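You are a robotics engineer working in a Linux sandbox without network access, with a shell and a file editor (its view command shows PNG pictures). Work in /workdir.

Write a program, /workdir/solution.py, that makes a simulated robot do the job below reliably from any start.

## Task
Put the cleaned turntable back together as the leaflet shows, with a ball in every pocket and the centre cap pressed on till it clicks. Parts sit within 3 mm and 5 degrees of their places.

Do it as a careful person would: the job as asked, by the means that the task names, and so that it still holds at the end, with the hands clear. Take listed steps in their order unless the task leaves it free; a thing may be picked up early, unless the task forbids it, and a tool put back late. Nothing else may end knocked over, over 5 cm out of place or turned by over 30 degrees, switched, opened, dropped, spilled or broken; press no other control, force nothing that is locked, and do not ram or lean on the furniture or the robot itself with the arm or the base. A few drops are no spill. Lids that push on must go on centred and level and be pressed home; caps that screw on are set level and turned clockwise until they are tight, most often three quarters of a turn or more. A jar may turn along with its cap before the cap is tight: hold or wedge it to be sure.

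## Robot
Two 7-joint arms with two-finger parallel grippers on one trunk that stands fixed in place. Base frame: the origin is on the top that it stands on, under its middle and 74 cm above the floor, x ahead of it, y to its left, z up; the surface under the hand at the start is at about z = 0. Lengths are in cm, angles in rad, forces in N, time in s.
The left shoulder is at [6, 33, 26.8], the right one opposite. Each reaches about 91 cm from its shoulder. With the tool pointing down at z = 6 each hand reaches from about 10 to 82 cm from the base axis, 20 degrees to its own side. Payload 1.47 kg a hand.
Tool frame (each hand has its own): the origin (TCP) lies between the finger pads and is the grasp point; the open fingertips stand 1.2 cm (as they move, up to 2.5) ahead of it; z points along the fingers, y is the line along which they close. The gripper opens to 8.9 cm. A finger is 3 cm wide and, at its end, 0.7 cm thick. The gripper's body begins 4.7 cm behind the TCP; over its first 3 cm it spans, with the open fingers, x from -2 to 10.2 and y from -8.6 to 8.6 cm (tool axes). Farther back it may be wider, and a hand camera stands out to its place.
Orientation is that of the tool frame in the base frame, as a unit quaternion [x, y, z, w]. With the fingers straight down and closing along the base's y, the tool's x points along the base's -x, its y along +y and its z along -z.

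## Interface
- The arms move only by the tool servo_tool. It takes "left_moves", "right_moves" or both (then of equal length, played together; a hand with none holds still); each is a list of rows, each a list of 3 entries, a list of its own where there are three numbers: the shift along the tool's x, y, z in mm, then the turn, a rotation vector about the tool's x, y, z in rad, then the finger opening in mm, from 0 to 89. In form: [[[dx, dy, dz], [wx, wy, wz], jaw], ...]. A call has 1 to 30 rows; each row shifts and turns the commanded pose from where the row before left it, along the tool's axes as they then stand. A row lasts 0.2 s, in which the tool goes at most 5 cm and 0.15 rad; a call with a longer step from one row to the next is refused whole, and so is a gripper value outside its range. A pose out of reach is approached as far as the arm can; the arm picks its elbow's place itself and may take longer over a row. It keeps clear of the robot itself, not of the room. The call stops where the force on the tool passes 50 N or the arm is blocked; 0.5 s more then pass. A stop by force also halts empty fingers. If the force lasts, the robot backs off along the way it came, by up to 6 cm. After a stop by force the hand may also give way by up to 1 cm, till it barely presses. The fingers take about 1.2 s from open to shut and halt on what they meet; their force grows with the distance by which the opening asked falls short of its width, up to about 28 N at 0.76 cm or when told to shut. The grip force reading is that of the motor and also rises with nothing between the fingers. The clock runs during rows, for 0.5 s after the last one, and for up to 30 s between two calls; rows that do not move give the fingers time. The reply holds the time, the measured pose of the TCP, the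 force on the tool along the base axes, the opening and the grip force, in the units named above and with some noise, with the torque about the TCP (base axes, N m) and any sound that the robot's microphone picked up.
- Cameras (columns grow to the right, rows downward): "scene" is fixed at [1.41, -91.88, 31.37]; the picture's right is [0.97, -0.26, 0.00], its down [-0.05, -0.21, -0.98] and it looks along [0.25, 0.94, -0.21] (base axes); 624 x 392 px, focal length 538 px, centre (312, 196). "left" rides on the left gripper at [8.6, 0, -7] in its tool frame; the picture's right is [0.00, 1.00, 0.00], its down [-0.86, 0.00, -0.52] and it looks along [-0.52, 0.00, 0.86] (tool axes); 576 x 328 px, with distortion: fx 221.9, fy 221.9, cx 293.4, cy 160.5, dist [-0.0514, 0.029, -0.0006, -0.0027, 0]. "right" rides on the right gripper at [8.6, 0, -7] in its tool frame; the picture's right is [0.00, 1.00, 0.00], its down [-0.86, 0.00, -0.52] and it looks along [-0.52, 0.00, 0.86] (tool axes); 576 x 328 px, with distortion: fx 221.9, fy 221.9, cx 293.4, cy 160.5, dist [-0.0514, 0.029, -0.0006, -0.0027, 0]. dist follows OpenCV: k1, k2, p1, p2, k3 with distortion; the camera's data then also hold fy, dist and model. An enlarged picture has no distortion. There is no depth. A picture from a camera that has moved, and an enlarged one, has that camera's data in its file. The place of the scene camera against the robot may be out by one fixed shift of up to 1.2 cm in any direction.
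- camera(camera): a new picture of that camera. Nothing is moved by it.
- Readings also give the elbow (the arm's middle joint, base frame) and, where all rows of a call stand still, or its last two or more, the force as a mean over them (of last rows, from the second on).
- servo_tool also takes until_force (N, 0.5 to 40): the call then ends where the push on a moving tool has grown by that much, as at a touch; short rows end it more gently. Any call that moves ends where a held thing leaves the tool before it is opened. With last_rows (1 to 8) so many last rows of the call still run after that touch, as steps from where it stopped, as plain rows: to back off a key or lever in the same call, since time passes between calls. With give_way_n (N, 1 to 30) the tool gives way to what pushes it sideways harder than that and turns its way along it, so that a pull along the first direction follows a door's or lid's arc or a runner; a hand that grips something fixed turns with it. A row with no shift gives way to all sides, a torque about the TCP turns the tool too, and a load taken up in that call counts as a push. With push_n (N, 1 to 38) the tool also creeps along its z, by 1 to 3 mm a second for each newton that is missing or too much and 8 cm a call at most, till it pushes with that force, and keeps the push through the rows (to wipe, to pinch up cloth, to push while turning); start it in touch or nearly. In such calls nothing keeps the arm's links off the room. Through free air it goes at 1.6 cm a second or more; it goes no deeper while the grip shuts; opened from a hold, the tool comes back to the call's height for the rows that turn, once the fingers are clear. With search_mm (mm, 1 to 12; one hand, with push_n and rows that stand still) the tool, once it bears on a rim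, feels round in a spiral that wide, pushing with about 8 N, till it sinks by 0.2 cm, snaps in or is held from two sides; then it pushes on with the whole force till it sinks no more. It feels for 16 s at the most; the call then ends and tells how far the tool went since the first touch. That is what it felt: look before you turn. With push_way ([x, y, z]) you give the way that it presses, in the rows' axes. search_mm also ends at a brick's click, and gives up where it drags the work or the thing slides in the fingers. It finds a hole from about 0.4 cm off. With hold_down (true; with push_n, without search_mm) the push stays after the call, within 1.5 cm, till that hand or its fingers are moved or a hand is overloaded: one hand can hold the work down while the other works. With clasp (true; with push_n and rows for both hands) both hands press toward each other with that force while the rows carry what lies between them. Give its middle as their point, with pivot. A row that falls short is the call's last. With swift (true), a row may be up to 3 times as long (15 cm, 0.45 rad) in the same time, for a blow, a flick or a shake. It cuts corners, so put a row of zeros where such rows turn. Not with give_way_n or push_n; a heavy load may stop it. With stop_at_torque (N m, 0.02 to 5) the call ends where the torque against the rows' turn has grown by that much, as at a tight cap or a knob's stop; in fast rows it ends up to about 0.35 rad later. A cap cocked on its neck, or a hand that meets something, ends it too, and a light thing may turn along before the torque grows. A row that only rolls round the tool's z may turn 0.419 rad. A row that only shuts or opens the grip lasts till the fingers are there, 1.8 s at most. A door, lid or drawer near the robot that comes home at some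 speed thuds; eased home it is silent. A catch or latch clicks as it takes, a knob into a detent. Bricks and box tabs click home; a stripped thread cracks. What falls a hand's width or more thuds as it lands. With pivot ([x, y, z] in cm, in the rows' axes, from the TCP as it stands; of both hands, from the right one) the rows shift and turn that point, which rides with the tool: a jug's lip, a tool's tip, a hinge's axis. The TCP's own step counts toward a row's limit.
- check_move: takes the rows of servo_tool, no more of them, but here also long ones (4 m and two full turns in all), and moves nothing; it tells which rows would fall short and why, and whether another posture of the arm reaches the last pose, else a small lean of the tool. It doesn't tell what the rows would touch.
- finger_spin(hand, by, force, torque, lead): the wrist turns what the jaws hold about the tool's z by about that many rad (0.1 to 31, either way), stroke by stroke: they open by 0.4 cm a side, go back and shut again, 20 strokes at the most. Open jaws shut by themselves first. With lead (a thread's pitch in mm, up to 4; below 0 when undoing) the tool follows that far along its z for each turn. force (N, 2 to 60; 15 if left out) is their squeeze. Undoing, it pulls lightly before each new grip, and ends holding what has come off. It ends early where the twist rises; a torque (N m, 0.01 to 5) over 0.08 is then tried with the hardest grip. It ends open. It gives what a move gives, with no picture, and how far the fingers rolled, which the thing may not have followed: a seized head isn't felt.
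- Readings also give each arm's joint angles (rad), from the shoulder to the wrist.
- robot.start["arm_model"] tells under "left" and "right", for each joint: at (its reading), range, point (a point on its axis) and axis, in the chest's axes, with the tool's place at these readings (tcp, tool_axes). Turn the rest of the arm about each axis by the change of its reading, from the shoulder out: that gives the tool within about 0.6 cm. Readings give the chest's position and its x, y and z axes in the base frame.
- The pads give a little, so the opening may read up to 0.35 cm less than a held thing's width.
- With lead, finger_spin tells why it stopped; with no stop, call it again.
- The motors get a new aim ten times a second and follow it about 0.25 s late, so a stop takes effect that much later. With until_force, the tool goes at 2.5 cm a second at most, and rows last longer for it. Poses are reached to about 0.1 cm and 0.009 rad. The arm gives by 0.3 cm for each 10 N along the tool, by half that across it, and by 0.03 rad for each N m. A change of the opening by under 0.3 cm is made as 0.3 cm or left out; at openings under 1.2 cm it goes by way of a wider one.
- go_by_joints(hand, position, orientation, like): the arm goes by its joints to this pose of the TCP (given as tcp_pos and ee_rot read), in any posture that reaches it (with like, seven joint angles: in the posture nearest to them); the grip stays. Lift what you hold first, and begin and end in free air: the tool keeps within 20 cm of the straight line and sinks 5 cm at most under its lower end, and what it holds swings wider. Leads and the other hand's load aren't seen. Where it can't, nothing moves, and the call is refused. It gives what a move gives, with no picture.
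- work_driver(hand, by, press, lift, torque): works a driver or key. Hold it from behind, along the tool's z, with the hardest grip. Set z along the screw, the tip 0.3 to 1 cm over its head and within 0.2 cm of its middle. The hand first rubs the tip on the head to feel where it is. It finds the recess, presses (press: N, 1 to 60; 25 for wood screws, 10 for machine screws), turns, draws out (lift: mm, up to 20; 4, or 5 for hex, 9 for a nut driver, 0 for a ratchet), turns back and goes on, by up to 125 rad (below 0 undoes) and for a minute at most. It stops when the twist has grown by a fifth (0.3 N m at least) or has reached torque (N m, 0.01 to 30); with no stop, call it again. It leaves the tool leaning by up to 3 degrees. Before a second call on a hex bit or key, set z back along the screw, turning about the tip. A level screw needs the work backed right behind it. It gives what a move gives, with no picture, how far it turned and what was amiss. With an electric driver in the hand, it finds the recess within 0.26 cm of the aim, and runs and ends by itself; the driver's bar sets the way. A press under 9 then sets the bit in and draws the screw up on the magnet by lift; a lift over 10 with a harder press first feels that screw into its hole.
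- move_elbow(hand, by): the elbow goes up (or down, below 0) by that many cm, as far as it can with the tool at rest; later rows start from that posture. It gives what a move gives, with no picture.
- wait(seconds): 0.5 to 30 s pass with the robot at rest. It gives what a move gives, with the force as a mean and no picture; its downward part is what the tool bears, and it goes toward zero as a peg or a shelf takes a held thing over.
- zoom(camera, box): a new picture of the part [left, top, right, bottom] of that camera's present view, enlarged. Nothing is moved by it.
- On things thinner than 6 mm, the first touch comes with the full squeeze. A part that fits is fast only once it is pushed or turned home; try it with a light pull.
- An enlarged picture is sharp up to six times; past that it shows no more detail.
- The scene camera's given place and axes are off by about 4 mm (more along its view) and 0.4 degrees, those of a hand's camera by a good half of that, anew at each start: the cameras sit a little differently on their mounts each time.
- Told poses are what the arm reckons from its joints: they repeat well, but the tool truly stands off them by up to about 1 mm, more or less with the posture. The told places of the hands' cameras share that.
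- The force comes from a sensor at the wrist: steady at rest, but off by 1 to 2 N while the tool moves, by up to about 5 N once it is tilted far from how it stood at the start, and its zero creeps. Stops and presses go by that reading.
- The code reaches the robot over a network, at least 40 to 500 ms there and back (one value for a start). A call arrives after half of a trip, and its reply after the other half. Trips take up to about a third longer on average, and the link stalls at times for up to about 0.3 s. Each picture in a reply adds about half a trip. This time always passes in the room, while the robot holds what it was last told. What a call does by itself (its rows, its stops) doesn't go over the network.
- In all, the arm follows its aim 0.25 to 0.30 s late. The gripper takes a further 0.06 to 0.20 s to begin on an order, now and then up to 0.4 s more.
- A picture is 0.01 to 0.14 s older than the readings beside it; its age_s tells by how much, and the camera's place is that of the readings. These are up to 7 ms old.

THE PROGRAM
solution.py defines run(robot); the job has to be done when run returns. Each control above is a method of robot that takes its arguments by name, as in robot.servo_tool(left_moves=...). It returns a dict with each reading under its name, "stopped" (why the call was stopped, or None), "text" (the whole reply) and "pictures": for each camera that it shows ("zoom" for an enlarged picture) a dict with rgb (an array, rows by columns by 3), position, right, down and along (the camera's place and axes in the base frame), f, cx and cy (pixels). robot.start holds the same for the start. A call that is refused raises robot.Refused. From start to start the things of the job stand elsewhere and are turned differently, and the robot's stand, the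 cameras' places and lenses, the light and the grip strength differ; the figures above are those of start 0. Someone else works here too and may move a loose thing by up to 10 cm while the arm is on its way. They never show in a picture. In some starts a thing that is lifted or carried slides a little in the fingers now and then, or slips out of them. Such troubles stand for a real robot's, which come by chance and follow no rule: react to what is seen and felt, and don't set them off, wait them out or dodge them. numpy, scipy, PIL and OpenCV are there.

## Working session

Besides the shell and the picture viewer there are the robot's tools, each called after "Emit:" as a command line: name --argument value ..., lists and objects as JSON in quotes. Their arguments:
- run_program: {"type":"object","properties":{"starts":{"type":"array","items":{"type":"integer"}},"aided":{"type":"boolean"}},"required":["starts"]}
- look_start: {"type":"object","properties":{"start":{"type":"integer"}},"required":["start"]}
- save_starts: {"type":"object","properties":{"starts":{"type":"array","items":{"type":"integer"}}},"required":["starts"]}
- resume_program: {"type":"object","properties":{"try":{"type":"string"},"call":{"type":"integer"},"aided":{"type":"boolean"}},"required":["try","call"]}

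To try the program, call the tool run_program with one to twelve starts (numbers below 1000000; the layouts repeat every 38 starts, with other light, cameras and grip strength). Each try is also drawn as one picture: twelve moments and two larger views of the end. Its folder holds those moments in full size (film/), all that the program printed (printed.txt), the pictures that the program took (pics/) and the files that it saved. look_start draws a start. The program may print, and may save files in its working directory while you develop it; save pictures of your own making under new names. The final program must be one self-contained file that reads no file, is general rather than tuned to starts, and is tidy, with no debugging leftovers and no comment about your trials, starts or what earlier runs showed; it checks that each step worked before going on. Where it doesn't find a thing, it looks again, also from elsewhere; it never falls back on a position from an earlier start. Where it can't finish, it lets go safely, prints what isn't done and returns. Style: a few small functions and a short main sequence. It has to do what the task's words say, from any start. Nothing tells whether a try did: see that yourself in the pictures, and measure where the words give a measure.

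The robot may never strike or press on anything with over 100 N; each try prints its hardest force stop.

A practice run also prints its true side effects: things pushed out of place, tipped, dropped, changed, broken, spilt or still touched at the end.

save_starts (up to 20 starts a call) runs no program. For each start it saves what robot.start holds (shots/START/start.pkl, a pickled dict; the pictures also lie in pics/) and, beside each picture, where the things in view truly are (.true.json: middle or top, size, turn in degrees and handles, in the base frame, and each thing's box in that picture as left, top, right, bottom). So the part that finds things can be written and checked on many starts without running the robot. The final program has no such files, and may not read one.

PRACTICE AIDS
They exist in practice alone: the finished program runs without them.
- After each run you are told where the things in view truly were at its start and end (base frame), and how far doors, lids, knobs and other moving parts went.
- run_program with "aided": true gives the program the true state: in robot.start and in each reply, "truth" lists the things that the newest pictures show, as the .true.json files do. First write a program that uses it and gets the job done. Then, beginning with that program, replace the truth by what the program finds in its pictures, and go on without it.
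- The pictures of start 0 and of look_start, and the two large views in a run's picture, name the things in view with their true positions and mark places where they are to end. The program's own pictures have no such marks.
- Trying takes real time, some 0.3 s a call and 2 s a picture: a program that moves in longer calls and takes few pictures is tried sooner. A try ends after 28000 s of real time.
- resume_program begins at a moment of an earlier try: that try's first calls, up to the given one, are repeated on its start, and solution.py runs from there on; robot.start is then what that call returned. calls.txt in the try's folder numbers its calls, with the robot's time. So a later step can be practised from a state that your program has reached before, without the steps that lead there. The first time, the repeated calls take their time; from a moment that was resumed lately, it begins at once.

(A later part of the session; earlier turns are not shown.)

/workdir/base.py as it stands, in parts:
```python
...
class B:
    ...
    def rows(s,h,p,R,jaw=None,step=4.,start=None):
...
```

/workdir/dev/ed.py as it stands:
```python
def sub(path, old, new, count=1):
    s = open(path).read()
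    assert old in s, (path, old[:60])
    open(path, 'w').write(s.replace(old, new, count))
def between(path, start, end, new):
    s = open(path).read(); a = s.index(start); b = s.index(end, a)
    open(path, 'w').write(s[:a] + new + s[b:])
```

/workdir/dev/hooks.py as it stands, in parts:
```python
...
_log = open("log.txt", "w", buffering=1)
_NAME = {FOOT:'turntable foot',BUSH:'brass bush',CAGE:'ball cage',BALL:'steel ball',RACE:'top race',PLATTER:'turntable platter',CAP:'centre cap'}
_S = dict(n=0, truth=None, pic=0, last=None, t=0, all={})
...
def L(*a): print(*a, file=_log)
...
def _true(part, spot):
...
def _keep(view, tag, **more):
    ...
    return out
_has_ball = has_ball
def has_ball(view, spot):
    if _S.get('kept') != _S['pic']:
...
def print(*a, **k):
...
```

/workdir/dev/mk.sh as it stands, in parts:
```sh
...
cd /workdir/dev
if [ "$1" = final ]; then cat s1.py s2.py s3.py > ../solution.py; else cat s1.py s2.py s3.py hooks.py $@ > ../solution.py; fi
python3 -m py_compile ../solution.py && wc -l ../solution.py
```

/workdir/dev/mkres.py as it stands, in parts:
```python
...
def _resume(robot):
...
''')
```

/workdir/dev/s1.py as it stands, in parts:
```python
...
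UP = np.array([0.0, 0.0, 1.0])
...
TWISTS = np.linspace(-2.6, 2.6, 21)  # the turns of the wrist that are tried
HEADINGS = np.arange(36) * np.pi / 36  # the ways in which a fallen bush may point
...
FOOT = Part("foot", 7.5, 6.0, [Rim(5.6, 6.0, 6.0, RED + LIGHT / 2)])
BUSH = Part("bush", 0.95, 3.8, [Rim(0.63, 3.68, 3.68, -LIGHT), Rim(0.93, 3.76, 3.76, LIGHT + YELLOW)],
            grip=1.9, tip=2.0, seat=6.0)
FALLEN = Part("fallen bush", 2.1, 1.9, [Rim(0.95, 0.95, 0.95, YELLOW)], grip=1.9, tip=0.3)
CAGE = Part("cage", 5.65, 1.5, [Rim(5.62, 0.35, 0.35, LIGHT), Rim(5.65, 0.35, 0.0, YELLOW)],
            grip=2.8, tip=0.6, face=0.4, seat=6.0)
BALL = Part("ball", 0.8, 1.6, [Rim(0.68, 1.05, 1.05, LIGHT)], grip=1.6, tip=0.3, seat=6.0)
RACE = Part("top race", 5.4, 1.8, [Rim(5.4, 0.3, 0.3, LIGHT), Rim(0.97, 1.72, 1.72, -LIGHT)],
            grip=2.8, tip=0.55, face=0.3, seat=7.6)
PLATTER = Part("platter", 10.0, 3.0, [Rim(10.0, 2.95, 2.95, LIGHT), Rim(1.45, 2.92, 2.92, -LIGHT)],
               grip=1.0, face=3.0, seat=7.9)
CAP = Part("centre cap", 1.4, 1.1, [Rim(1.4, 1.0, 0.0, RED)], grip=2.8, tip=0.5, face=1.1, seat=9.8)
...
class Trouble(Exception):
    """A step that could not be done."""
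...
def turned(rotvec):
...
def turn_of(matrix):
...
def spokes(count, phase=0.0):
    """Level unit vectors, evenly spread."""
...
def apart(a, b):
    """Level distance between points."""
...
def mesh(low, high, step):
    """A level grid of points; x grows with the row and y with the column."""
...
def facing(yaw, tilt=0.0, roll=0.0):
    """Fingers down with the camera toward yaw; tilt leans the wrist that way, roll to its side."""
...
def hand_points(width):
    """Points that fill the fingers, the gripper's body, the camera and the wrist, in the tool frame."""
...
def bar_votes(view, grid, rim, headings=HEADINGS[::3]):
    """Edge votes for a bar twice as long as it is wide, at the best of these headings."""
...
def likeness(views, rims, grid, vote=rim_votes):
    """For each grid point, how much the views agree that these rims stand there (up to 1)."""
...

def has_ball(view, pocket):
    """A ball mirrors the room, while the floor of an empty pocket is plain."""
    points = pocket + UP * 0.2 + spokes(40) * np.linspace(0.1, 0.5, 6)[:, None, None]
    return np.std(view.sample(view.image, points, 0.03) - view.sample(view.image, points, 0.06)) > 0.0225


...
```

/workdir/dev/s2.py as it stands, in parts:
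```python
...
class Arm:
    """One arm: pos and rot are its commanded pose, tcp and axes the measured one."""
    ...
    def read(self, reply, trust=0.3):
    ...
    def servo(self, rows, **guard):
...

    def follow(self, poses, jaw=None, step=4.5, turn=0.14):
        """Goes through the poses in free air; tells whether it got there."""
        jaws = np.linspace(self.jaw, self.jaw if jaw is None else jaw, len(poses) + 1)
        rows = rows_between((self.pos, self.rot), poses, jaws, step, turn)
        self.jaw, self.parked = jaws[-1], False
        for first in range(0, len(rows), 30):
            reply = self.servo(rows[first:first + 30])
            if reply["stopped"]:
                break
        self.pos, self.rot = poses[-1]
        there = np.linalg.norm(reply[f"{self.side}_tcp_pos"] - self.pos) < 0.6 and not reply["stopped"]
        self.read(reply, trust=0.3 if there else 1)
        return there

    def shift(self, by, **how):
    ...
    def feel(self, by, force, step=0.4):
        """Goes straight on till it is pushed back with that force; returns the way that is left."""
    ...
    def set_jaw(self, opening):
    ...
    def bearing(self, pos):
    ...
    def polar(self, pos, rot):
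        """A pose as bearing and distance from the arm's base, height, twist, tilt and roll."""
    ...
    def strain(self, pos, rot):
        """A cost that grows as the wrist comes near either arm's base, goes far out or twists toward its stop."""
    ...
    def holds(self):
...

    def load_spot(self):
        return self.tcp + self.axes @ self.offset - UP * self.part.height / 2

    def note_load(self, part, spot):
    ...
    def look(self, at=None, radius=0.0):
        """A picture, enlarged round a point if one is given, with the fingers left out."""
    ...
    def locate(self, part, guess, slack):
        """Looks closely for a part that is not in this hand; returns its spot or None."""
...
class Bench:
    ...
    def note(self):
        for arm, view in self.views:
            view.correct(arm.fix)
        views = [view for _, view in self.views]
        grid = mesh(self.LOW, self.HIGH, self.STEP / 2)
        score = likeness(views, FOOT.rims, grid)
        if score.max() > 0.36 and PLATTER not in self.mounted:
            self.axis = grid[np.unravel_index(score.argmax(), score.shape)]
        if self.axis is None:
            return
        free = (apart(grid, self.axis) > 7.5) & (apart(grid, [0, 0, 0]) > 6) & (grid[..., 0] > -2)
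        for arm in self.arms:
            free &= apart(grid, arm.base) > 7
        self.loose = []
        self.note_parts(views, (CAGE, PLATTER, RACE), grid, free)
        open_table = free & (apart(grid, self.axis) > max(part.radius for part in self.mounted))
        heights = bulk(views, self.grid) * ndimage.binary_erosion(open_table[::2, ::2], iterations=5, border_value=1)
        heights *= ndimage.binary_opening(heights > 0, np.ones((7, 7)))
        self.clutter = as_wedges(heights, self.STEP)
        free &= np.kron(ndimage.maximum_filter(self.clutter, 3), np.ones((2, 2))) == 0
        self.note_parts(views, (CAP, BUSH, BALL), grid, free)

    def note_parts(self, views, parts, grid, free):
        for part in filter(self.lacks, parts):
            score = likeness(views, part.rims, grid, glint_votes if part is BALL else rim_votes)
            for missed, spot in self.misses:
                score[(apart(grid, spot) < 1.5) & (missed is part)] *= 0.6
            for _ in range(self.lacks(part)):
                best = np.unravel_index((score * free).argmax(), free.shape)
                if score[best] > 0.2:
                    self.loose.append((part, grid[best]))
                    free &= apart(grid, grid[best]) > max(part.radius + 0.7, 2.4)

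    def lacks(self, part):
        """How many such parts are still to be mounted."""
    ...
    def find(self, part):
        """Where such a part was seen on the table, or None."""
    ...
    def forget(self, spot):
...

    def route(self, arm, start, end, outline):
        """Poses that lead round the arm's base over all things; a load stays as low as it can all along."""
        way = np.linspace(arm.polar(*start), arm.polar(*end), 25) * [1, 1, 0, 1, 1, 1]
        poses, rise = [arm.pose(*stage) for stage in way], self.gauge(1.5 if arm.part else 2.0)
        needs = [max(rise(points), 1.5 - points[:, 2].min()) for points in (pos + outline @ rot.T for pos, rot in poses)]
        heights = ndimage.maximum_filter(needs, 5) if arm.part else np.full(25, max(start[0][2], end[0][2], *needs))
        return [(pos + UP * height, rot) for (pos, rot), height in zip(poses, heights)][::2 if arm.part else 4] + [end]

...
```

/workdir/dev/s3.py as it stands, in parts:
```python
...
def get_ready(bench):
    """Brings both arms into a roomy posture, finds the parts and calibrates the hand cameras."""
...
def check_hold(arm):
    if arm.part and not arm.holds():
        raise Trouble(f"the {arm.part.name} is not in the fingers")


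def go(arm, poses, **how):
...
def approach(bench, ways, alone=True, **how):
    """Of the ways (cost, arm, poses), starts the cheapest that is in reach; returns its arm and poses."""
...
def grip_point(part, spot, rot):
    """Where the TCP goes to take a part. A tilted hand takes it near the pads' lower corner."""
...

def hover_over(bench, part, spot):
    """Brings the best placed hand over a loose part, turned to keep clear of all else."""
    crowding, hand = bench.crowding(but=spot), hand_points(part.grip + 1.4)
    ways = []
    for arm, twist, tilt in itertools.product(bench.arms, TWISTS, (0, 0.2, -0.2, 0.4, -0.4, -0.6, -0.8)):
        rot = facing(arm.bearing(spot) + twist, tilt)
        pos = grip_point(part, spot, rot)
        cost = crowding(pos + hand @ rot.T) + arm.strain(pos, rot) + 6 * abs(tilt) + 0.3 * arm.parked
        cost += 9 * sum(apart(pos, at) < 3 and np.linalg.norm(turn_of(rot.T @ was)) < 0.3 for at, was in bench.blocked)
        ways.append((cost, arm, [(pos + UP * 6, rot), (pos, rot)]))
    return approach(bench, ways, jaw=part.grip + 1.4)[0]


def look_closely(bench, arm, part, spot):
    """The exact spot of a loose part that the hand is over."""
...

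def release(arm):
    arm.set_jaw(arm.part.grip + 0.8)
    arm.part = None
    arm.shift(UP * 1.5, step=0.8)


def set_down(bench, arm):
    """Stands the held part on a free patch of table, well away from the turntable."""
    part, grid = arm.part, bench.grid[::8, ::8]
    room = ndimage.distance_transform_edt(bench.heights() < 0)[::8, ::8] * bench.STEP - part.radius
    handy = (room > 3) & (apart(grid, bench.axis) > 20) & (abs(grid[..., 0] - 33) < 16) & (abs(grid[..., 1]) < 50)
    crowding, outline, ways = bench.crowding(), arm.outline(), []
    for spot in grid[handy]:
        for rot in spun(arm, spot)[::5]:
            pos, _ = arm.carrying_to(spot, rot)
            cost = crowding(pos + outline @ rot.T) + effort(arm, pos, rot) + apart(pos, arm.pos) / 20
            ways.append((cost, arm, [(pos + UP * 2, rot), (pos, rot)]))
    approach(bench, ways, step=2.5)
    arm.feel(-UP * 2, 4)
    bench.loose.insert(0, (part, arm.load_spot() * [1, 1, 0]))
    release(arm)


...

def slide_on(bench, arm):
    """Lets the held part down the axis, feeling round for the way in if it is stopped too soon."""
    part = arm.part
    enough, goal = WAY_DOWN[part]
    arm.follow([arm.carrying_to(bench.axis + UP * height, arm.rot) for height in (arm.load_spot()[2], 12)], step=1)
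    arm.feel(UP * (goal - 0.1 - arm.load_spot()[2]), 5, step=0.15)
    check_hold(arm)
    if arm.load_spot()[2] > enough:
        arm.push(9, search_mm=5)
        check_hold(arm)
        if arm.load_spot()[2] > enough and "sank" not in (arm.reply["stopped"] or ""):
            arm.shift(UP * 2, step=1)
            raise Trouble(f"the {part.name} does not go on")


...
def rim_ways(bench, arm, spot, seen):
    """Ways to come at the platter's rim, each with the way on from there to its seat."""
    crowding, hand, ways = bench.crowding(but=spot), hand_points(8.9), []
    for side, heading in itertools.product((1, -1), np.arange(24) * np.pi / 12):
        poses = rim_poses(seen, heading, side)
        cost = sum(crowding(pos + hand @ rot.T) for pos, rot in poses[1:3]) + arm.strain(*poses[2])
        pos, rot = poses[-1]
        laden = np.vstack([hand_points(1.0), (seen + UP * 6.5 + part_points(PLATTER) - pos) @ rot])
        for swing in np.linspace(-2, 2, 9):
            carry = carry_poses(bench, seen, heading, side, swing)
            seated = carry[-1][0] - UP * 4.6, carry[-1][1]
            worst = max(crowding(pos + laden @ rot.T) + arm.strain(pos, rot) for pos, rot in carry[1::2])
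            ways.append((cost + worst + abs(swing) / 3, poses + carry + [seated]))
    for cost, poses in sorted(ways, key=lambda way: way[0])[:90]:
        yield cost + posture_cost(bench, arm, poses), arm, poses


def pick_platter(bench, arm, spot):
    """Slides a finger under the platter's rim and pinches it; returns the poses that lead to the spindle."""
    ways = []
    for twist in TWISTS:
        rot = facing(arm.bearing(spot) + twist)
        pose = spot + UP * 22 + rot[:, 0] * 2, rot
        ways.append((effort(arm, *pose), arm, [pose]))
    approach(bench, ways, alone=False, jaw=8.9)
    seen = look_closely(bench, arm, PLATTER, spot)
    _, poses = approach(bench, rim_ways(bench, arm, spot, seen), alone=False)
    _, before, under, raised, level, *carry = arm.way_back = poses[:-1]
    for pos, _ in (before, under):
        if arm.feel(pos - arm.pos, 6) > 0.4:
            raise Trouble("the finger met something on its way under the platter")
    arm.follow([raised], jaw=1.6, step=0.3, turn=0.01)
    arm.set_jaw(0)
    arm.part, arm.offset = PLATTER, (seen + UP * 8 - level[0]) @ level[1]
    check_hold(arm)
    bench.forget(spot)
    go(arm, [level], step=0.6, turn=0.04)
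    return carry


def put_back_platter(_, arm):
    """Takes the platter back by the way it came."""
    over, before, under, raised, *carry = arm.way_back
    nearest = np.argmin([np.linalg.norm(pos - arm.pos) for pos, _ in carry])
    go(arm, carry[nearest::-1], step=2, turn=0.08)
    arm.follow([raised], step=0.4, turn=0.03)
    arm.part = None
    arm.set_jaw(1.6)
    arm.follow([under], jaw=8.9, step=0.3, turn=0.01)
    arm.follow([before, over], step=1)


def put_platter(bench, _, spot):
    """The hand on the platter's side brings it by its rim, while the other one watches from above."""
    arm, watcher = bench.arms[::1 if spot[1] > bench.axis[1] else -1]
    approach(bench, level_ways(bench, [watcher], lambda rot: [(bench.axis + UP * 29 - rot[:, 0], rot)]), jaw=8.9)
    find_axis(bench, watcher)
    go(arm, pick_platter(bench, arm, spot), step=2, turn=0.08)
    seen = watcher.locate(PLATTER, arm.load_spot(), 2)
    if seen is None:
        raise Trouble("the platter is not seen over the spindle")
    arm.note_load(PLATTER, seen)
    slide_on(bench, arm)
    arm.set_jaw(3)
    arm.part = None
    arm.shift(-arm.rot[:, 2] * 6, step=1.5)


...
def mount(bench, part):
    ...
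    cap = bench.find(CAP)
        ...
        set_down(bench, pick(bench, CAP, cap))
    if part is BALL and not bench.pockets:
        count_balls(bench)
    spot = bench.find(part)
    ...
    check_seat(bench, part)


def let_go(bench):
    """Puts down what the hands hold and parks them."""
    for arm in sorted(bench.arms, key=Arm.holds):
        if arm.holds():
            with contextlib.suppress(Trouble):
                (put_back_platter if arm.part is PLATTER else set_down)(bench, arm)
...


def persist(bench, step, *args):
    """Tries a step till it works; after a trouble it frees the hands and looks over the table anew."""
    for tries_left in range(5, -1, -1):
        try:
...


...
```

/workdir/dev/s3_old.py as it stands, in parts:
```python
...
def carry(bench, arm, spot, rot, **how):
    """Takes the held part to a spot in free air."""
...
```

```bash
cd /workdir/dev; echo "touch in flat picks:"; grep -h "feel<pick<" ../runs/02[689]*/log.txt | grep -c TOUCH; grep -h "feel<pick<" ../runs/02[689]*/log.txt | grep TOUCH | cut -c1-100 | head -5; python3 - <<'E'
from ed import *
sub('s1.py','''def has_ball(''','''def fallen_lie(view, guess):
    """The spot and heading of the fallen bush near the guess, or None if it is not there."""
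    grid = mesh(guess - 5, guess + 5, 0.2)
    scores = np.array([bar_votes(view, grid, FALLEN.rims[0], [heading])[0] for heading in HEADINGS])
    turn, row, column = np.unravel_index(scores.argmax(), scores.shape)
    return (grid[row, column], HEADINGS[turn]) if scores.max() > 0.3 else None


def has_ball(''')
sub('s2.py','''    def follow(self, poses, jaw=None, step=4.5, turn=0.14):''','''    def follow(self, poses, jaw=None, step=4.5, turn=0.14, **guard):''')
sub('s2.py','''            reply = self.servo(rows[first:first + 30])
''','''            reply = self.servo(rows[first:first + 30], **guard)
''')
sub('s2.py','''(grid[..., 0] > -2)''','''(grid[..., 0] > -4)''')
sub('s2.py','''        self.note_parts(views, (CAP, BUSH, BALL), grid, free)
''','''        self.note_parts(views, (CAP, BUSH, FALLEN, BALL) if self.lacks(BUSH) else (CAP, BALL), grid, free)
''')
sub('s2.py','''            score = likeness(views, part.rims, grid, glint_votes if part is BALL else rim_votes)
''','''            vote, least = {BALL: (glint_votes, 0.2), FALLEN: (bar_votes, 0.45)}.get(part, (rim_votes, 0.2))
            score = likeness(views, part.rims, grid, vote)
''')
sub('s2.py','''score[best] > 0.2:''','''score[best] > least:''')
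between('s3.py','def hover_over(','def release(','''def hover(bench, part, spot, grips):
    """Brings a hand over the one of the grips (arm, aim, orientation) that keeps best clear of all else."""
    crowding, hand, ways = bench.crowding(but=spot), hand_points(part.grip + 1.4), []
    for arm, aim, rot in grips:
        pos = grip_point(part, aim, rot)
        cost = crowding(pos + hand @ rot.T) + arm.strain(pos, rot) + 6 * abs(rot[2, 0]) + 0.3 * arm.parked
        cost += 9 * sum(apart(pos, at) < 3 and np.linalg.norm(turn_of(rot.T @ was)) < 0.3 for at, was in bench.blocked)
        ways.append((cost, arm, [(pos + UP * 6, rot), (pos, rot)]))
    return approach(bench, ways, jaw=part.grip + 1.4)


def hover_over(bench, part, spot):
    """Brings the best placed hand over a loose part; returns its arm."""
    choices = itertools.product(bench.arms, TWISTS, (0, 0.2, -0.2, 0.4, -0.4, -0.6, -0.8))
    grips = [(arm, spot, facing(arm.bearing(spot) + twist, tilt)) for arm, twist, tilt in choices]
    return hover(bench, part, spot, grips)[0]


def sighted(bench, part, spot, sight):
    """Passes on what a close look at a loose part has found, and notes it if that was nothing."""
    if sight is None:
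        bench.misses.append((part, spot))
        raise Trouble(f"the {part.name} is not where it was seen")
    return sight


def take(bench, arm, part, spot, goal):
    """Goes down to the goal, grips the part and lifts it a little; returns how much too high it lay."""
    arm.follow([(goal + UP * 5, arm.rot)])
    high = arm.feel(goal - arm.pos, 5)
    if high > (2.5 if part in (CAGE, RACE) else 0.3):
        bench.blocked.append((goal, arm.rot))
        raise Trouble(f"the fingers do not get down round the {part.name}")
    arm.set_jaw(0)
    arm.note_load(part, spot + UP * high * bool(arm.reply["stopped"]))
    arm.offset[1] = 0
    if not arm.holds():
        release(arm)
        raise Trouble(f"the fingers did not close on the {part.name}")
    go(arm, [(arm.pos + UP * 1.5, arm.rot)], step=0.8)
    return high


def pick(bench, part, spot):
    """Takes a part off the table; returns the arm that holds it. One that leans on something is laid flat."""
    arm = hover_over(bench, part, spot)
    seen = sighted(bench, part, spot, arm.locate(part, spot, 1.5))
    high = take(bench, arm, part, seen, grip_point(part, seen, arm.rot))
    bench.forget(spot)
    if high > 0.15 and part in (CAGE, RACE):
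        raise Trouble(f"the {part.name} lay aslant")
    return arm


def stand_up(bench, spot):
    """Takes the fallen bush near one end with a tilted hand, and sets it down turned by a right angle."""
    view = hover_over(bench, FALLEN, spot).look(spot + UP, 5)
    seen, heading = sighted(bench, FALLEN, spot, fallen_lie(view, spot))
    grips = [(arm, seen + spokes(1, yaw)[0] * 0.9 * np.sign(tilt), facing(yaw, tilt))
             for arm, yaw, tilt in itertools.product(bench.arms, (heading, heading + np.pi), (-0.85, 0.55))]
    arm, (_, (goal, rot)) = hover(bench, FALLEN, spot, grips)
    take(bench, arm, FALLEN, seen, goal)
    bench.forget(spot)
    arm.part = BUSH
    set_down(bench, arm, tilt=-np.sign(rot[2, 0]) * -np.pi / 2)


def spun(arm, spot):
    """The orientations at a spot that differ from the present one only by a turn about the upright."""
    yaw = arm.bearing(arm.pos) + arm.polar(arm.pos, arm.rot)[3]
    return [turned(UP * (arm.bearing(spot) + twist - yaw)) @ arm.rot for twist in TWISTS]


''')
E
python3 -c "
exec(open('s1.py').read())
r=facing(0.3,-0.85); print(r[2,0]); print(np.allclose(r@turned([0,-np.pi/2,0]),facing(0.3,-0.85+np.pi/2)))"
```

```text
touch in flat picks:
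0
0.7512804051402926
True
```

```bash
cd /workdir/dev; python3 - <<'E'
from ed import *
between('s3.py','def take(','def spun(','''def take(bench, arm, part, spot, goal):
    """Goes down to the goal, grips the part and lifts it a little. A disc may lean, and so lie higher."""
    arm.follow([(goal + UP * 5, arm.rot)])
    high = arm.feel(goal - arm.pos, 5)
    leans = part in (CAGE, RACE) and bool(arm.reply["stopped"])
    if high > (2.5 if leans else 0.3):
        bench.blocked.append((goal, arm.rot))
        raise Trouble(f"the fingers do not get down round the {part.name}")
    arm.set_jaw(0)
    arm.note_load(part, spot + UP * high * leans)
    arm.offset[1] = 0
    if not arm.holds():
        release(arm)
        raise Trouble(f"the fingers did not close on the {part.name}")
    go(arm, [(arm.pos + UP * 1.5, arm.rot)], step=0.8)
    if leans:
        raise Trouble(f"the {part.name} has to be laid flat first")


def pick(bench, part, spot):
    """Takes a part off the table from above; returns the arm that holds it."""
    arm = hover_over(bench, part, spot)
    seen = sighted(bench, part, spot, arm.locate(part, spot, 1.5))
    take(bench, arm, part, seen, grip_point(part, seen, arm.rot))
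    bench.forget(spot)
    return arm


def stand_up(bench, spot):
    """Takes the fallen bush near one end with a tilted hand, and sets it down turned by a right angle."""
    view = hover_over(bench, FALLEN, spot).look(spot + UP, 5)
    seen, heading = sighted(bench, FALLEN, spot, fallen_lie(view, spot))
    grips = [(arm, seen + spokes(1, yaw)[0] * 0.9 * np.sign(tilt), facing(yaw, tilt))
             for arm, yaw, tilt in itertools.product(bench.arms, (heading, heading + np.pi), (-0.85, 0.55))]
    arm, (_, (goal, rot)) = hover(bench, FALLEN, spot, grips)
    take(bench, arm, FALLEN, seen, goal)
    bench.forget(spot)
    arm.part = BUSH
    set_down(bench, arm, pitch=-np.sign(rot[2, 0]) * np.pi / 2)


''')
between('s3.py','def release(','def set_down(','''def release(arm):
    """Opens the fingers and draws them back clear of the part."""
    wider, back = (2, 7) if arm.part is PLATTER else (0.8, 1.5)
    arm.set_jaw(max(arm.width, arm.part.grip) + wider)
    arm.part = None
    arm.shift(-arm.rot[:, 2] * back, step=1)


''')
sub('s3.py','''def set_down(bench, arm):
    """Stands the held part on a free patch of table, well away from the turntable."""''','''def set_down(bench, arm, pitch=0.0):
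    """Stands the held part on a free patch of table, with the hand turned by pitch about its closing line."""''')
sub('s3.py','''        for rot in spun(arm, spot)[::5]:''','''        for rot in spun(arm, spot)[::5] @ turned([0, pitch, 0]):''')
sub('s3.py','''    arm.feel(-UP * 2, 4)
''','''    arm.feel(-UP * 3, 4, step=0.2)
''')
sub('s3.py','''        cost += 9 * sum(apart(pos, at) < 3 and np.linalg.norm(turn_of(rot.T @ was)) < 0.3 for at, was in bench.blocked)
        ways.append((cost, arm,''','''        ways.append((cost + bench.failures(pos, rot), arm,''')
sub('s2.py','''    def route(self''','''    def failures(self, pos, rot):
        """A cost for the times that a gripping pose like this one has led nowhere."""
        return 9 * sum(apart(pos, at) < 3 and np.linalg.norm(turn_of(rot.T @ was)) < 0.3 for at, was in self.blocked)

    def route(self''')
sub('s2.py','''    def load_spot(self):''','''    def laden(self):
        """Whether the part is still between the fingers, even if it has shifted there."""
        return self.part is not None and self.width > 0.3

    def load_spot(self):''')
sub('s3.py','''        cost = sum(crowding(pos + hand @ rot.T) for pos, rot in poses[1:3]) + arm.strain(*poses[2])
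''','''        cost = sum(crowding(pos + hand @ rot.T) for pos, rot in poses[1:3])
        cost += arm.strain(*poses[2]) + bench.failures(*poses[2])
''')
sub('s3.py','''    seen = look_closely(bench, arm, PLATTER, spot)
''','''    seen = sighted(bench, PLATTER, spot, arm.locate(PLATTER, spot, 1.5))
''')
sub('s3.py','''    _, before, under, raised, level, *carry = arm.way_back = poses[:-1]
    for pos, _ in (before, under):
        if arm.feel(pos - arm.pos, 6) > 0.4:
''','''    over, before, under, raised, level, *carry = arm.way_back = poses[:-1]
    for start, (pos, _) in ((over, before), (before, under)):
        if arm.feel(pos - arm.pos, 6) > 0.4:
            arm.follow([start], step=1)
            bench.blocked.append(under)
''')
between('s3.py','''    go(arm, carry[nearest::-1]''','def put_platter(','''    if arm.follow(carry[nearest::-1], step=2, turn=0.08):
        arm.follow([raised], step=0.4, turn=0.03)
        arm.part = None
        arm.set_jaw(1.6)
        arm.follow([under], jaw=8.9, step=0.3, turn=0.01)
        arm.follow([before, over], step=1)


''')
sub('s3.py','''    go(arm, pick_platter(bench, arm, spot), step=2, turn=0.08)
''','''    for pose in pick_platter(bench, arm, spot):
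        go(arm, [pose], step=0.5, turn=0.03, until_force=6)
''')
sub('s3.py','''    slide_on(bench, arm)
    arm.set_jaw(3)
    arm.part = None
    arm.shift(-arm.rot[:, 2] * 6, step=1.5)
''','''    slide_on(bench, arm)
    release(arm)
''')
sub('s3.py','''    if part is BALL and not bench.pockets:''','''    if part is BUSH and bench.find(FALLEN) is not None:
        stand_up(bench, bench.find(FALLEN))
    if part is BALL and not bench.pockets:''')
sub('s3.py','''    for arm in sorted(bench.arms, key=Arm.holds):
        if arm.holds():''','''    for arm in sorted(bench.arms, key=Arm.laden):
        if arm.laden():''')
sub('s3.py','''        if arm.holds():
            arm.feel(-UP''','''        if arm.laden():
            arm.feel(-UP''')
sub('s3.py','range(5, -1, -1)','range(7, -1, -1)')
sub('s3.py','''        raise Trouble(f"the {arm.part.name} is not in the fingers")''','''        raise Trouble(f"the {arm.part.name} has slipped")''')
sub('hooks.py',"_NAME = {FOOT:","_NAME = {FALLEN:'brass bush',FOOT:")
sub('hooks.py',"_has_ball = has_ball\n","""_fallen_lie = fallen_lie
def fallen_lie(view, guess):
    out = _fallen_lie(view, guess); name = _keep(view, 'fallen', guess=guess); cv2.imwrite(name + '.jpg', _S['last'][0]['rgb'][..., ::-1])
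    L('   LIE', out and (out[0], np.degrees(out[1])), _true(BUSH, out[0] if out else guess), [t['yaw'] for t in _S['truth'] or [] if t['name'] == 'brass bush'])
    return out
_has_ball = has_ball
""")
E
cat > x.py <<'E'

def _run(robot):
    bench = _resume(robot)
    try:
        get_ready(bench)
        for part in (BUSH, CAGE):
            while bench.lacks(part):
                persist(bench, mount, part)
    except Trouble as e: print('Stopped', e)
    let_go(bench)
E
python3 mkres.py 70; ./mk.sh res.py x.py; tail -1 ../runs/031_start70/calls.txt | cut -c1-80
```

```text
1255 ../solution.py
110 302.6 s camera
```

Emit:
resume_program --try "031_start70" --call 110 --aided true

```text
start 70: the program ran to its end; ended at 1631 s after 936 calls; force stops 0; side effects: none; picture: runs/032_start70/film.png
truly, at the start (base frame, cm): brass bush middle [23.4, -10.7, 1.9], turned 14.0 degrees; ball cage middle [23.6, -21.2, 0.7], turned -178.0 degrees; steel ball middle [16.0, 0.9, 0.8], turned 89.0 degrees; steel ball middle [18.0, -3.7, 0.8], turned -39.0 degrees; steel ball middle [47.8, -17.1, 0.8], turned 88.0 degrees; steel ball middle [31.1, 1.4, 0.8], turned -41.0 degrees; steel ball middle [10.2, -0.3, 0.8], turned 117.0 degrees; steel ball middle [36.4, -1.7, 0.8], turned 82.0 degrees; steel ball middle [22.5, -6.9, 0.8], turned 174.0 degrees; steel ball middle [41.1, -29.1, 0.8], turned 50.0 degrees; top race middle [30.6, 30.3, 0.9], turned -132.0 degrees; turntable platter middle [39.3, 50.6, 1.5], turned -93.0 degrees; centre cap middle [12.2, 16.6, 0.6], turned 29.0 degrees; leaflet middle [56.2, 9.4, 13.3], turned -94.0 degrees; turntable foot middle [28.6, 12.0, 5.3], turned -90.0 degrees; ball holder middle [37.1, -13.5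, 0.7], turned -90.0 degrees
truly, at the end (base frame, cm): brass bush middle [28.6, 12.0, 7.9], turned 138.0 degrees; ball cage middle [28.6, 12.0, 6.7], turned -59.0 degrees; steel ball middle [16.0, 0.9, 0.8], turned 89.0 degrees; steel ball middle [18.0, -3.7, 0.8], turned -39.0 degrees; steel ball middle [47.8, -17.1, 0.8], turned 88.0 degrees; steel ball middle [34.6, -3.9, 0.8], turned -124.0 degrees; steel ball middle [10.2, -0.3, 0.8], turned 117.0 degrees; steel ball middle [45.0, -0.8, 0.8], turned 102.0 degrees; steel ball middle [22.5, -6.9, 0.8], turned 174.0 degrees; steel ball middle [41.1, -29.1, 0.8], turned 50.0 degrees; top race middle [32.1, 23.5, 1.5], turned -144.0 degrees; turntable platter middle [39.3, 50.6, 1.5], turned -93.0 degrees; centre cap middle [12.2, 16.6, 0.6], turned 29.0 degrees; leaflet middle [57.7, 9.4, 13.3], turned -92.0 degrees; turntable foot middle [28.6, 12.0, 5.3], turned -90.0 degrees; chocolate brownie middle [25.6, -65.0, 1.1], turned -96.0 degrees
Once more, as the fingers do not get down round the fallen bush.
Once more, as the fingers do not get down round the fallen bush.
Once more, as the fingers do not get down round the fallen bush.
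Once more, as the fingers do not get down round the fallen bush.
Once more, as the cage has to be laid flat first.
Once more, as there is no way for a hand to get where it is needed.
```

```bash
cd /workdir/dev; ls; wc -l s1.py s2.py s3.py hooks.py; cat mk.sh; cat s1.py
```

```text
ctx.py
ed.py
hooks.py
k1.py
k2.py
k3.py
k4.py
lb.py
lb2.py
ld.py
mk.sh
mkres.py
p1.py
p2.py
quick.py
res.py
s1.py
s1_old.py
s1_v2.py
s1_v3.py
s2.py
s2_old.py
s2_v2.py
s2_v3.py
s3.py
s3_old.py
s3_v2.py
s3_v3.py
sumlog.py
t1.py
t2.py
t3.py
t4.py
t5.py
t6.py
x.py
x1.py
x2.py
y.py
  320 s1.py
  337 s2.py
  472 s3.py
  106 hooks.py
 1235 total
#!/bin/bash
cd /workdir/dev
if [ "$1" = final ]; then cat s1.py s2.py s3.py > ../solution.py; else cat s1.py s2.py s3.py hooks.py $@ > ../solution.py; fi
python3 -m py_compile ../solution.py && wc -l ../solution.py
"""Puts the turntable together: bush, cage, balls, top race, platter and centre cap.

Lengths are in cm in the base frame. Every part is round, so the hand cameras find it by its
rims; a spot is the middle of a part's underside.
"""
import contextlib
import itertools
import warnings
from collections import namedtuple

import cv2
import numpy as np
from scipy import ndimage
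from scipy.optimize import least_squares
from scipy.spatial.transform import Rotation

UP = np.array([0.0, 0.0, 1.0])
FLIP = np.diag([1.0, -1.0, -1.0])
TWISTS = np.linspace(-2.6, 2.6, 21)  # the turns of the wrist that are tried
HEADINGS = np.arange(36) * np.pi / 36  # the ways in which a fallen bush may point

# Colours, as weights on the logarithms of red, green and blue.
LIGHT = np.float32([1, 1, 1]) / 3
RED = np.float32([1, -1, 0])
YELLOW = np.float32([0.5, 0.5, -1])

# A rim has more of its colour inside than outside. Its outline lies at the height `far` on the
# side away from the camera and at the height `near` on the side toward it.
Rim = namedtuple("Rim", "radius far near colour")


class Part:
    """rims: what it is known by; grip and tip: the opening and the fingertips' height that it is taken with;
    face: the height of the face that it is pressed on; seat: where it stands when mounted."""

    def __init__(self, name, radius, height, rims, grip=0.0, tip=0.0, face=0.0, seat=0.0):
        self.name, self.radius, self.height, self.rims = name, radius, height, rims
        self.grip, self.tip, self.face, self.seat = grip, tip, face, seat


FOOT = Part("foot", 7.5, 6.0, [Rim(5.6, 6.0, 6.0, RED + LIGHT / 2)])
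BUSH = Part("bush", 0.95, 3.8, [Rim(0.63, 3.68, 3.68, -LIGHT), Rim(0.93, 3.76, 3.76, LIGHT + YELLOW)],
            grip=1.9, tip=2.0, seat=6.0)
FALLEN = Part("fallen bush", 2.1, 1.9, [Rim(0.95, 0.95, 0.95, YELLOW)], grip=1.9, tip=0.3)
CAGE = Part("cage", 5.65, 1.5, [Rim(5.62, 0.35, 0.35, LIGHT), Rim(5.65, 0.35, 0.0, YELLOW)],
            grip=2.8, tip=0.6, face=0.4, seat=6.0)
BALL = Part("ball", 0.8, 1.6, [Rim(0.68, 1.05, 1.05, LIGHT)], grip=1.6, tip=0.3, seat=6.0)
RACE = Part("top race", 5.4, 1.8, [Rim(5.4, 0.3, 0.3, LIGHT), Rim(0.97, 1.72, 1.72, -LIGHT)],
            grip=2.8, tip=0.55, face=0.3, seat=7.6)
PLATTER = Part("platter", 10.0, 3.0, [Rim(10.0, 2.95, 2.95, LIGHT), Rim(1.45, 2.92, 2.92, -LIGHT)],
               grip=1.0, face=3.0, seat=7.9)
CAP = Part("centre cap", 1.4, 1.1, [Rim(1.4, 1.0, 0.0, RED)], grip=2.8, tip=0.5, face=1.1, seat=9.8)
SPINDLE = Part("spindle", 0.6, 10.6, [Rim(0.6, 10.45, 10.45, -YELLOW)])
ORDER = BUSH, CAGE, BALL, RACE, PLATTER, CAP
POCKETS, POCKET_CIRCLE = 8, 4.2
# Heights of a part's underside: where it is surely on its guide, and how far it is led.
WAY_DOWN = {BUSH: (6.3, 6.0), CAGE: (9.68, 6.0), RACE: (9.68, 7.6), PLATTER: (9.1, 7.9), CAP: (10.7, 10.55)}


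class Trouble(Exception):
    """A step that could not be done."""


# ---------------------------------------------------------------------------------- geometry

def turned(rotvec):
    return cv2.Rodrigues(np.asarray(rotvec, float))[0]


def turn_of(matrix):
    return Rotation.from_matrix(matrix).as_rotvec()


def spokes(count, phase=0.0):
    """Level unit vectors, evenly spread."""
    angle = phase + np.arange(count) * 2 * np.pi / count
    return np.column_stack([np.cos(angle), np.sin(angle), 0 * angle])


def apart(a, b):
    """Level distance between points."""
    return np.linalg.norm((np.asarray(a) - b)[..., :2], axis=-1)


def mesh(low, high, step):
    """A level grid of points; x grows with the row and y with the column."""
    x, y = np.meshgrid(*[np.arange(a, b, step) for a, b in zip(low[:2], high[:2])], indexing="ij")
    return np.dstack([x, y, 0 * x])


def facing(yaw, tilt=0.0, roll=0.0):
    """Fingers down with the camera toward yaw; tilt leans the wrist that way, roll to its side."""
    return Rotation.from_euler("ZYX", [yaw, tilt, roll]).as_matrix() @ FLIP


def tip_reach(width):
    """How far the fingertips stand ahead of the TCP at this opening."""
    return np.sqrt(30.25 - (width / 2 - 0.9) ** 2) - 3


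def filled(box, step):
    """Points that fill a box, given as its three ranges."""
    return np.array(list(itertools.product(*[np.linspace(a, b, int(abs(b - a) / step) + 2) for a, b in box])))


def finger_boxes(width):
    """Boxes round the fingers and their links, in the tool frame."""
    half, tip = width / 2, tip_reach(width)
    return [((-1.5, 1.5), (side * half, side * (half + out)), (tip - back, tip - front))
            for side in (-1, 1) for out, front, back in ((0.7, 0, 1), (1.3, 1, 4), (3, 4, 6), (5.4, 6, 9))]


def hand_points(width):
    """Points that fill the fingers, the gripper's body, the camera and the wrist, in the tool frame."""
    solid = [((-2.5, 2.5), (-5.5, 5.5), (-8, -4.7)), ((0, 10.2), (-2, 2), (-10, -6.3)),
             ((-5.5, 5.5), (-5.5, 5.5), (-32, -8))]
    return np.vstack([filled(box, 1.2) for box in finger_boxes(width)] + [filled(box, 2.5) for box in solid])


def part_points(part):
    """Points that outline a part, from its spot."""
    return np.vstack([spokes(24) * part.radius * share + UP * height
                      for share in (0.3, 0.65, 1) for height in (0, part.height)])


# ---------------------------------------------------------------------------------- pictures

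class View:
    """One picture of a hand camera; fix is the camera's shift and turn on its mount."""

    def __init__(self, picture, fix):
        self.told = picture["position"], np.column_stack([picture["right"], picture["down"], picture["along"]])
        self.focal, self.middle = picture["f"], [picture["cx"], picture["cy"]]
        self.lens = picture.get("dist", np.zeros(5))
        self.image = np.log(picture["rgb"].astype(np.float32) + 8)
        self.correct(fix)

    def correct(self, fix):
        origin, axes = self.told
        self.origin, self.axes = origin + axes @ fix[:3], axes @ turned(fix[3:])

    def blank(self, points):
        """Leaves out what a body with these corners covers."""
        outline = cv2.convexHull(self.pixels(points).astype(np.int32))
        cv2.fillConvexPoly(self.image, outline, (np.nan,) * 3)

    def pixels(self, points):
        local = (points - self.origin) @ self.axes
        flat = np.clip(local[..., :2] / np.maximum(local[..., 2:], 0.01), -3, 3)
        square = (flat ** 2).sum(-1, keepdims=True)
        k1, k2, p1, p2 = self.lens[:4]
        skew = np.array([p2, p1])
        flat = flat * (1 + k1 * square + k2 * square ** 2 + 2 * (flat @ skew)[..., None]) + square * skew
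        return flat * self.focal + self.middle

    def sample(self, image, points, blur=0.0):
        """Values of an image of this view at a 2-d array of points, blurred by so many cm."""
        if blur:
            distance = np.linalg.norm(points.mean((0, 1)) - self.origin)
            image = cv2.GaussianBlur(image, (0, 0), blur * self.focal / distance)
        where = (self.pixels(points) - 0.5).astype(np.float32)
        return cv2.remap(image, where, None, cv2.INTER_LINEAR, borderValue=(np.nan,) * 4)


def edge_votes(view, grid, rim, outlines):
    """For each outline and grid point, how well the picture's edges run round it, and how much of that is seen.

    An outline is a square array that tells how many grid steps each of its cells lies outside it.
    """
    step = grid[1, 0, 0] - grid[0, 0, 0]
    plan = view.sample(view.image @ rim.colour, grid + UP * (rim.far + rim.near) / 2, step / 3)
    slope = np.array(np.gradient(plan))
    slope /= np.hypot(*slope) + 0.06

    def total(values, kernel):
        return cv2.filter2D(np.nan_to_num(values), -1, kernel, borderType=cv2.BORDER_CONSTANT)

    for outside in outlines:
        band = np.maximum(0, 1 - abs(outside))
        band /= band.sum()
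        inward = -sum(total(part, band * way) for part, way in zip(slope, np.gradient(outside)))
        yield inward, total(np.isfinite(slope[0]).astype(np.float32), band)


def rim_votes(view, grid, rim):
    """Edge votes for a circle."""
    radius = rim.radius / (grid[1, 0, 0] - grid[0, 0, 0])
    size = int(radius) + 2
    return next(edge_votes(view, grid, rim, [np.hypot(*np.mgrid[-size:size + 1, -size:size + 1]) - radius]))


def bar_votes(view, grid, rim, headings=HEADINGS[::3]):
    """Edge votes for a bar twice as long as it is wide, at the best of these headings."""
    radius = rim.radius / (grid[1, 0, 0] - grid[0, 0, 0])
    size = int(2.3 * radius) + 2
    x, y = np.mgrid[-size:size + 1, -size:size + 1]
    cells = [(x + 1j * y) * np.exp(-1j * heading) for heading in headings]
    bars = [np.maximum(abs(cell.real) - 2 * radius, abs(cell.imag) - radius) for cell in cells]
    return np.max(list(edge_votes(view, grid, rim, bars)), axis=0)


def glint_votes(view, grid, rim):
    """For each grid point, how far it outshines all that lies round it, and whether that is seen."""
    step = grid[1, 0, 0] - grid[0, 0, 0]
    plan = view.sample(view.image @ rim.colour, grid + UP * rim.far, 0.25)
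    size = int(1.8 / step)
    length = np.hypot(*np.mgrid[-size:size + 1, -size:size + 1]) * step
    seen = ndimage.minimum_filter(np.isfinite(plan), 2 * size + 1)
    plan = np.nan_to_num(plan)
    lead = plan - cv2.dilate(plan, np.uint8((length > 1.2) & (length < 1.8)))
    return ndimage.maximum_filter(np.clip(2 * lead, 0, 1), 3) * seen, seen


def likeness(views, rims, grid, vote=rim_votes):
    """For each grid point, how much the views agree that these rims stand there (up to 1)."""
    rays = [view.origin - grid for view in views]
    weights = [(ray[..., 2] / np.linalg.norm(ray, axis=-1)) ** 4 for ray in rays]
    scores = []
    for rim in rims:
        votes, seen = sum(w * np.array(vote(view, grid, rim)) for view, w in zip(views, weights))
        scores.append(votes / (seen + 0.1))
    return np.min(scores, axis=0)


def trace(view, rim, spot, reach):
    """Points of the sharpest edge within reach of where the rim is expected."""
    way = spokes(120)
    height = np.where(way @ (view.origin - spot) > 0, rim.near, rim.far)
    ring = spot + way * rim.radius + height[:, None] * UP
    across = np.linspace(-reach, reach, 41)
    profile = view.sample(view.image @ rim.colour, ring[:, None] + way[:, None] * across[:, None], reach / 16)
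    seen = np.isfinite(profile).all(1)
    fall = np.maximum(-np.gradient(profile[seen], axis=1), 1e-6)
    weight = fall ** 2 * (abs(across - across[fall.argmax(1), None]) < reach / 4)
    shift = weight @ across / weight.sum(1)
    return ring[seen] + way[seen] * shift[:, None], way[seen], shift


def fit_rim(view, rim, spot):
    """Returns the spot that fits the rim best, the rim's seeming radius and the share that fits."""
    for reach in np.array([4, 2, 1.2]) * (0.06 + rim.radius / 80):
        _, way, shift = trace(view, rim, spot, reach)
        if len(shift) < 25:
            return spot, rim.radius, 0.0
        terms = np.column_stack([way[:, :2], np.ones(len(way))])
        fit = least_squares(lambda x: terms @ x - shift, np.zeros(3), loss="cauchy", f_scale=reach / 8)
        spot, rim = spot + [*fit.x[:2], 0], rim._replace(radius=rim.radius + fit.x[2])
    return spot, rim.radius, np.mean(abs(fit.fun) < reach / 3)


def recognise(view, rims, guess, slack):
    """The spot of these rims within slack of the guess and at its height, or None if there is none."""
    rim = rims[0]
    span = rim.radius + slack + 0.8
    grid = mesh(guess - span, guess + span, min(0.25, rim.radius / 5)) + UP * guess[2]
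    score = likeness([view], rims, grid) * (apart(grid, guess) <= slack)
    spot, radius, share = fit_rim(view, rim, grid[np.unravel_index(score.argmax(), score.shape)])
    right_size = abs(radius - rim.radius) < 0.12 + rim.radius / 20
    return spot if score.max() > 0.25 and share > 0.3 and right_size else None


def fallen_lie(view, guess):
    """The spot and heading of the fallen bush near the guess, or None if it is not there."""
    grid = mesh(guess - 5, guess + 5, 0.2)
    scores = np.array([bar_votes(view, grid, FALLEN.rims[0], [heading])[0] for heading in HEADINGS])
    turn, row, column = np.unravel_index(scores.argmax(), scores.shape)
    return (grid[row, column], HEADINGS[turn]) if scores.max() > 0.3 else None


def has_ball(view, pocket):
    """A ball mirrors the room, while the floor of an empty pocket is plain."""
    points = pocket + UP * 0.2 + spokes(40) * np.linspace(0.1, 0.5, 6)[:, None, None]
    return np.std(view.sample(view.image, points, 0.03) - view.sample(view.image, points, 0.06)) > 0.0225


def mount_error(views, spots):
    """The shift and turn of a camera on its mount that make its views of the foot agree."""
    rim = FOOT.rims[0]
    rays = [(trace(view, rim, spot, 0.15)[0] - view.origin) @ view.axes for view, spot in zip(views, spots)]

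    def misfit(x):
        errors = [x[:3] / 0.3, x[3:6] / 0.005]
        for view, local in zip(views, rays):
            origin, ray = view.origin + view.axes @ x[:3], local @ (view.axes @ turned(x[3:6])).T
            hits = origin + ray * (rim.far - origin[2]) / ray[:, 2:]
            errors.append((apart(hits, [*x[6:], 0]) - rim.radius) / 0.1)
        return np.concatenate(errors)

    return least_squares(misfit, [0] * 6 + list(spots[0][:2]), loss="soft_l1", f_scale=0.5).x[:6]


def bulk(views, grid):
    """How high things may stand on each grid point, as the table is not seen past them."""
    middle = grid[30:110, 40:-40]
    hidden, heights = np.ones(grid.shape[:2], bool), np.zeros(grid.shape[:2])
    tables = []
    for view in views:
        tone = cv2.blur(view.image, (3, 3)) - np.nanmedian(view.sample(view.image, middle), axis=(0, 1))
        light = tone @ LIGHT
        table = (light < 0.45) & (abs(tone - light[..., None]).max(2) < 0.16)
        patches, _ = ndimage.label(ndimage.binary_opening(table, np.ones((5, 5))))
        wide = np.bincount(patches.ravel()) > patches.size / 25
        tables.append(np.float32(wide[patches] & (patches > 0)))
    for level in np.arange(0.5, 27, 1.5):
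        for view, table in zip(views, tables):
            hidden &= ~(view.sample(table, grid + UP * level) > 0.9)
        heights[hidden] = level + 1.5
    return heights


def as_wedges(heights, step):
    """Fills each patch of a height map out to a block whose front leans back like a leaflet."""
    wedges = np.zeros_like(heights)
    patches, _ = ndimage.label(heights > 0)
    for number, box in enumerate(ndimage.find_objects(patches), 1):
        patch = patches[box] == number
        depth = np.maximum.accumulate(patch).cumsum(0) * step
        wedge = np.minimum((depth > 0) * 1.5 + depth * 1.4, np.median(heights[box][patch]))
        wedges[box] = np.maximum(wedges[box], wedge)
    return wedges
```

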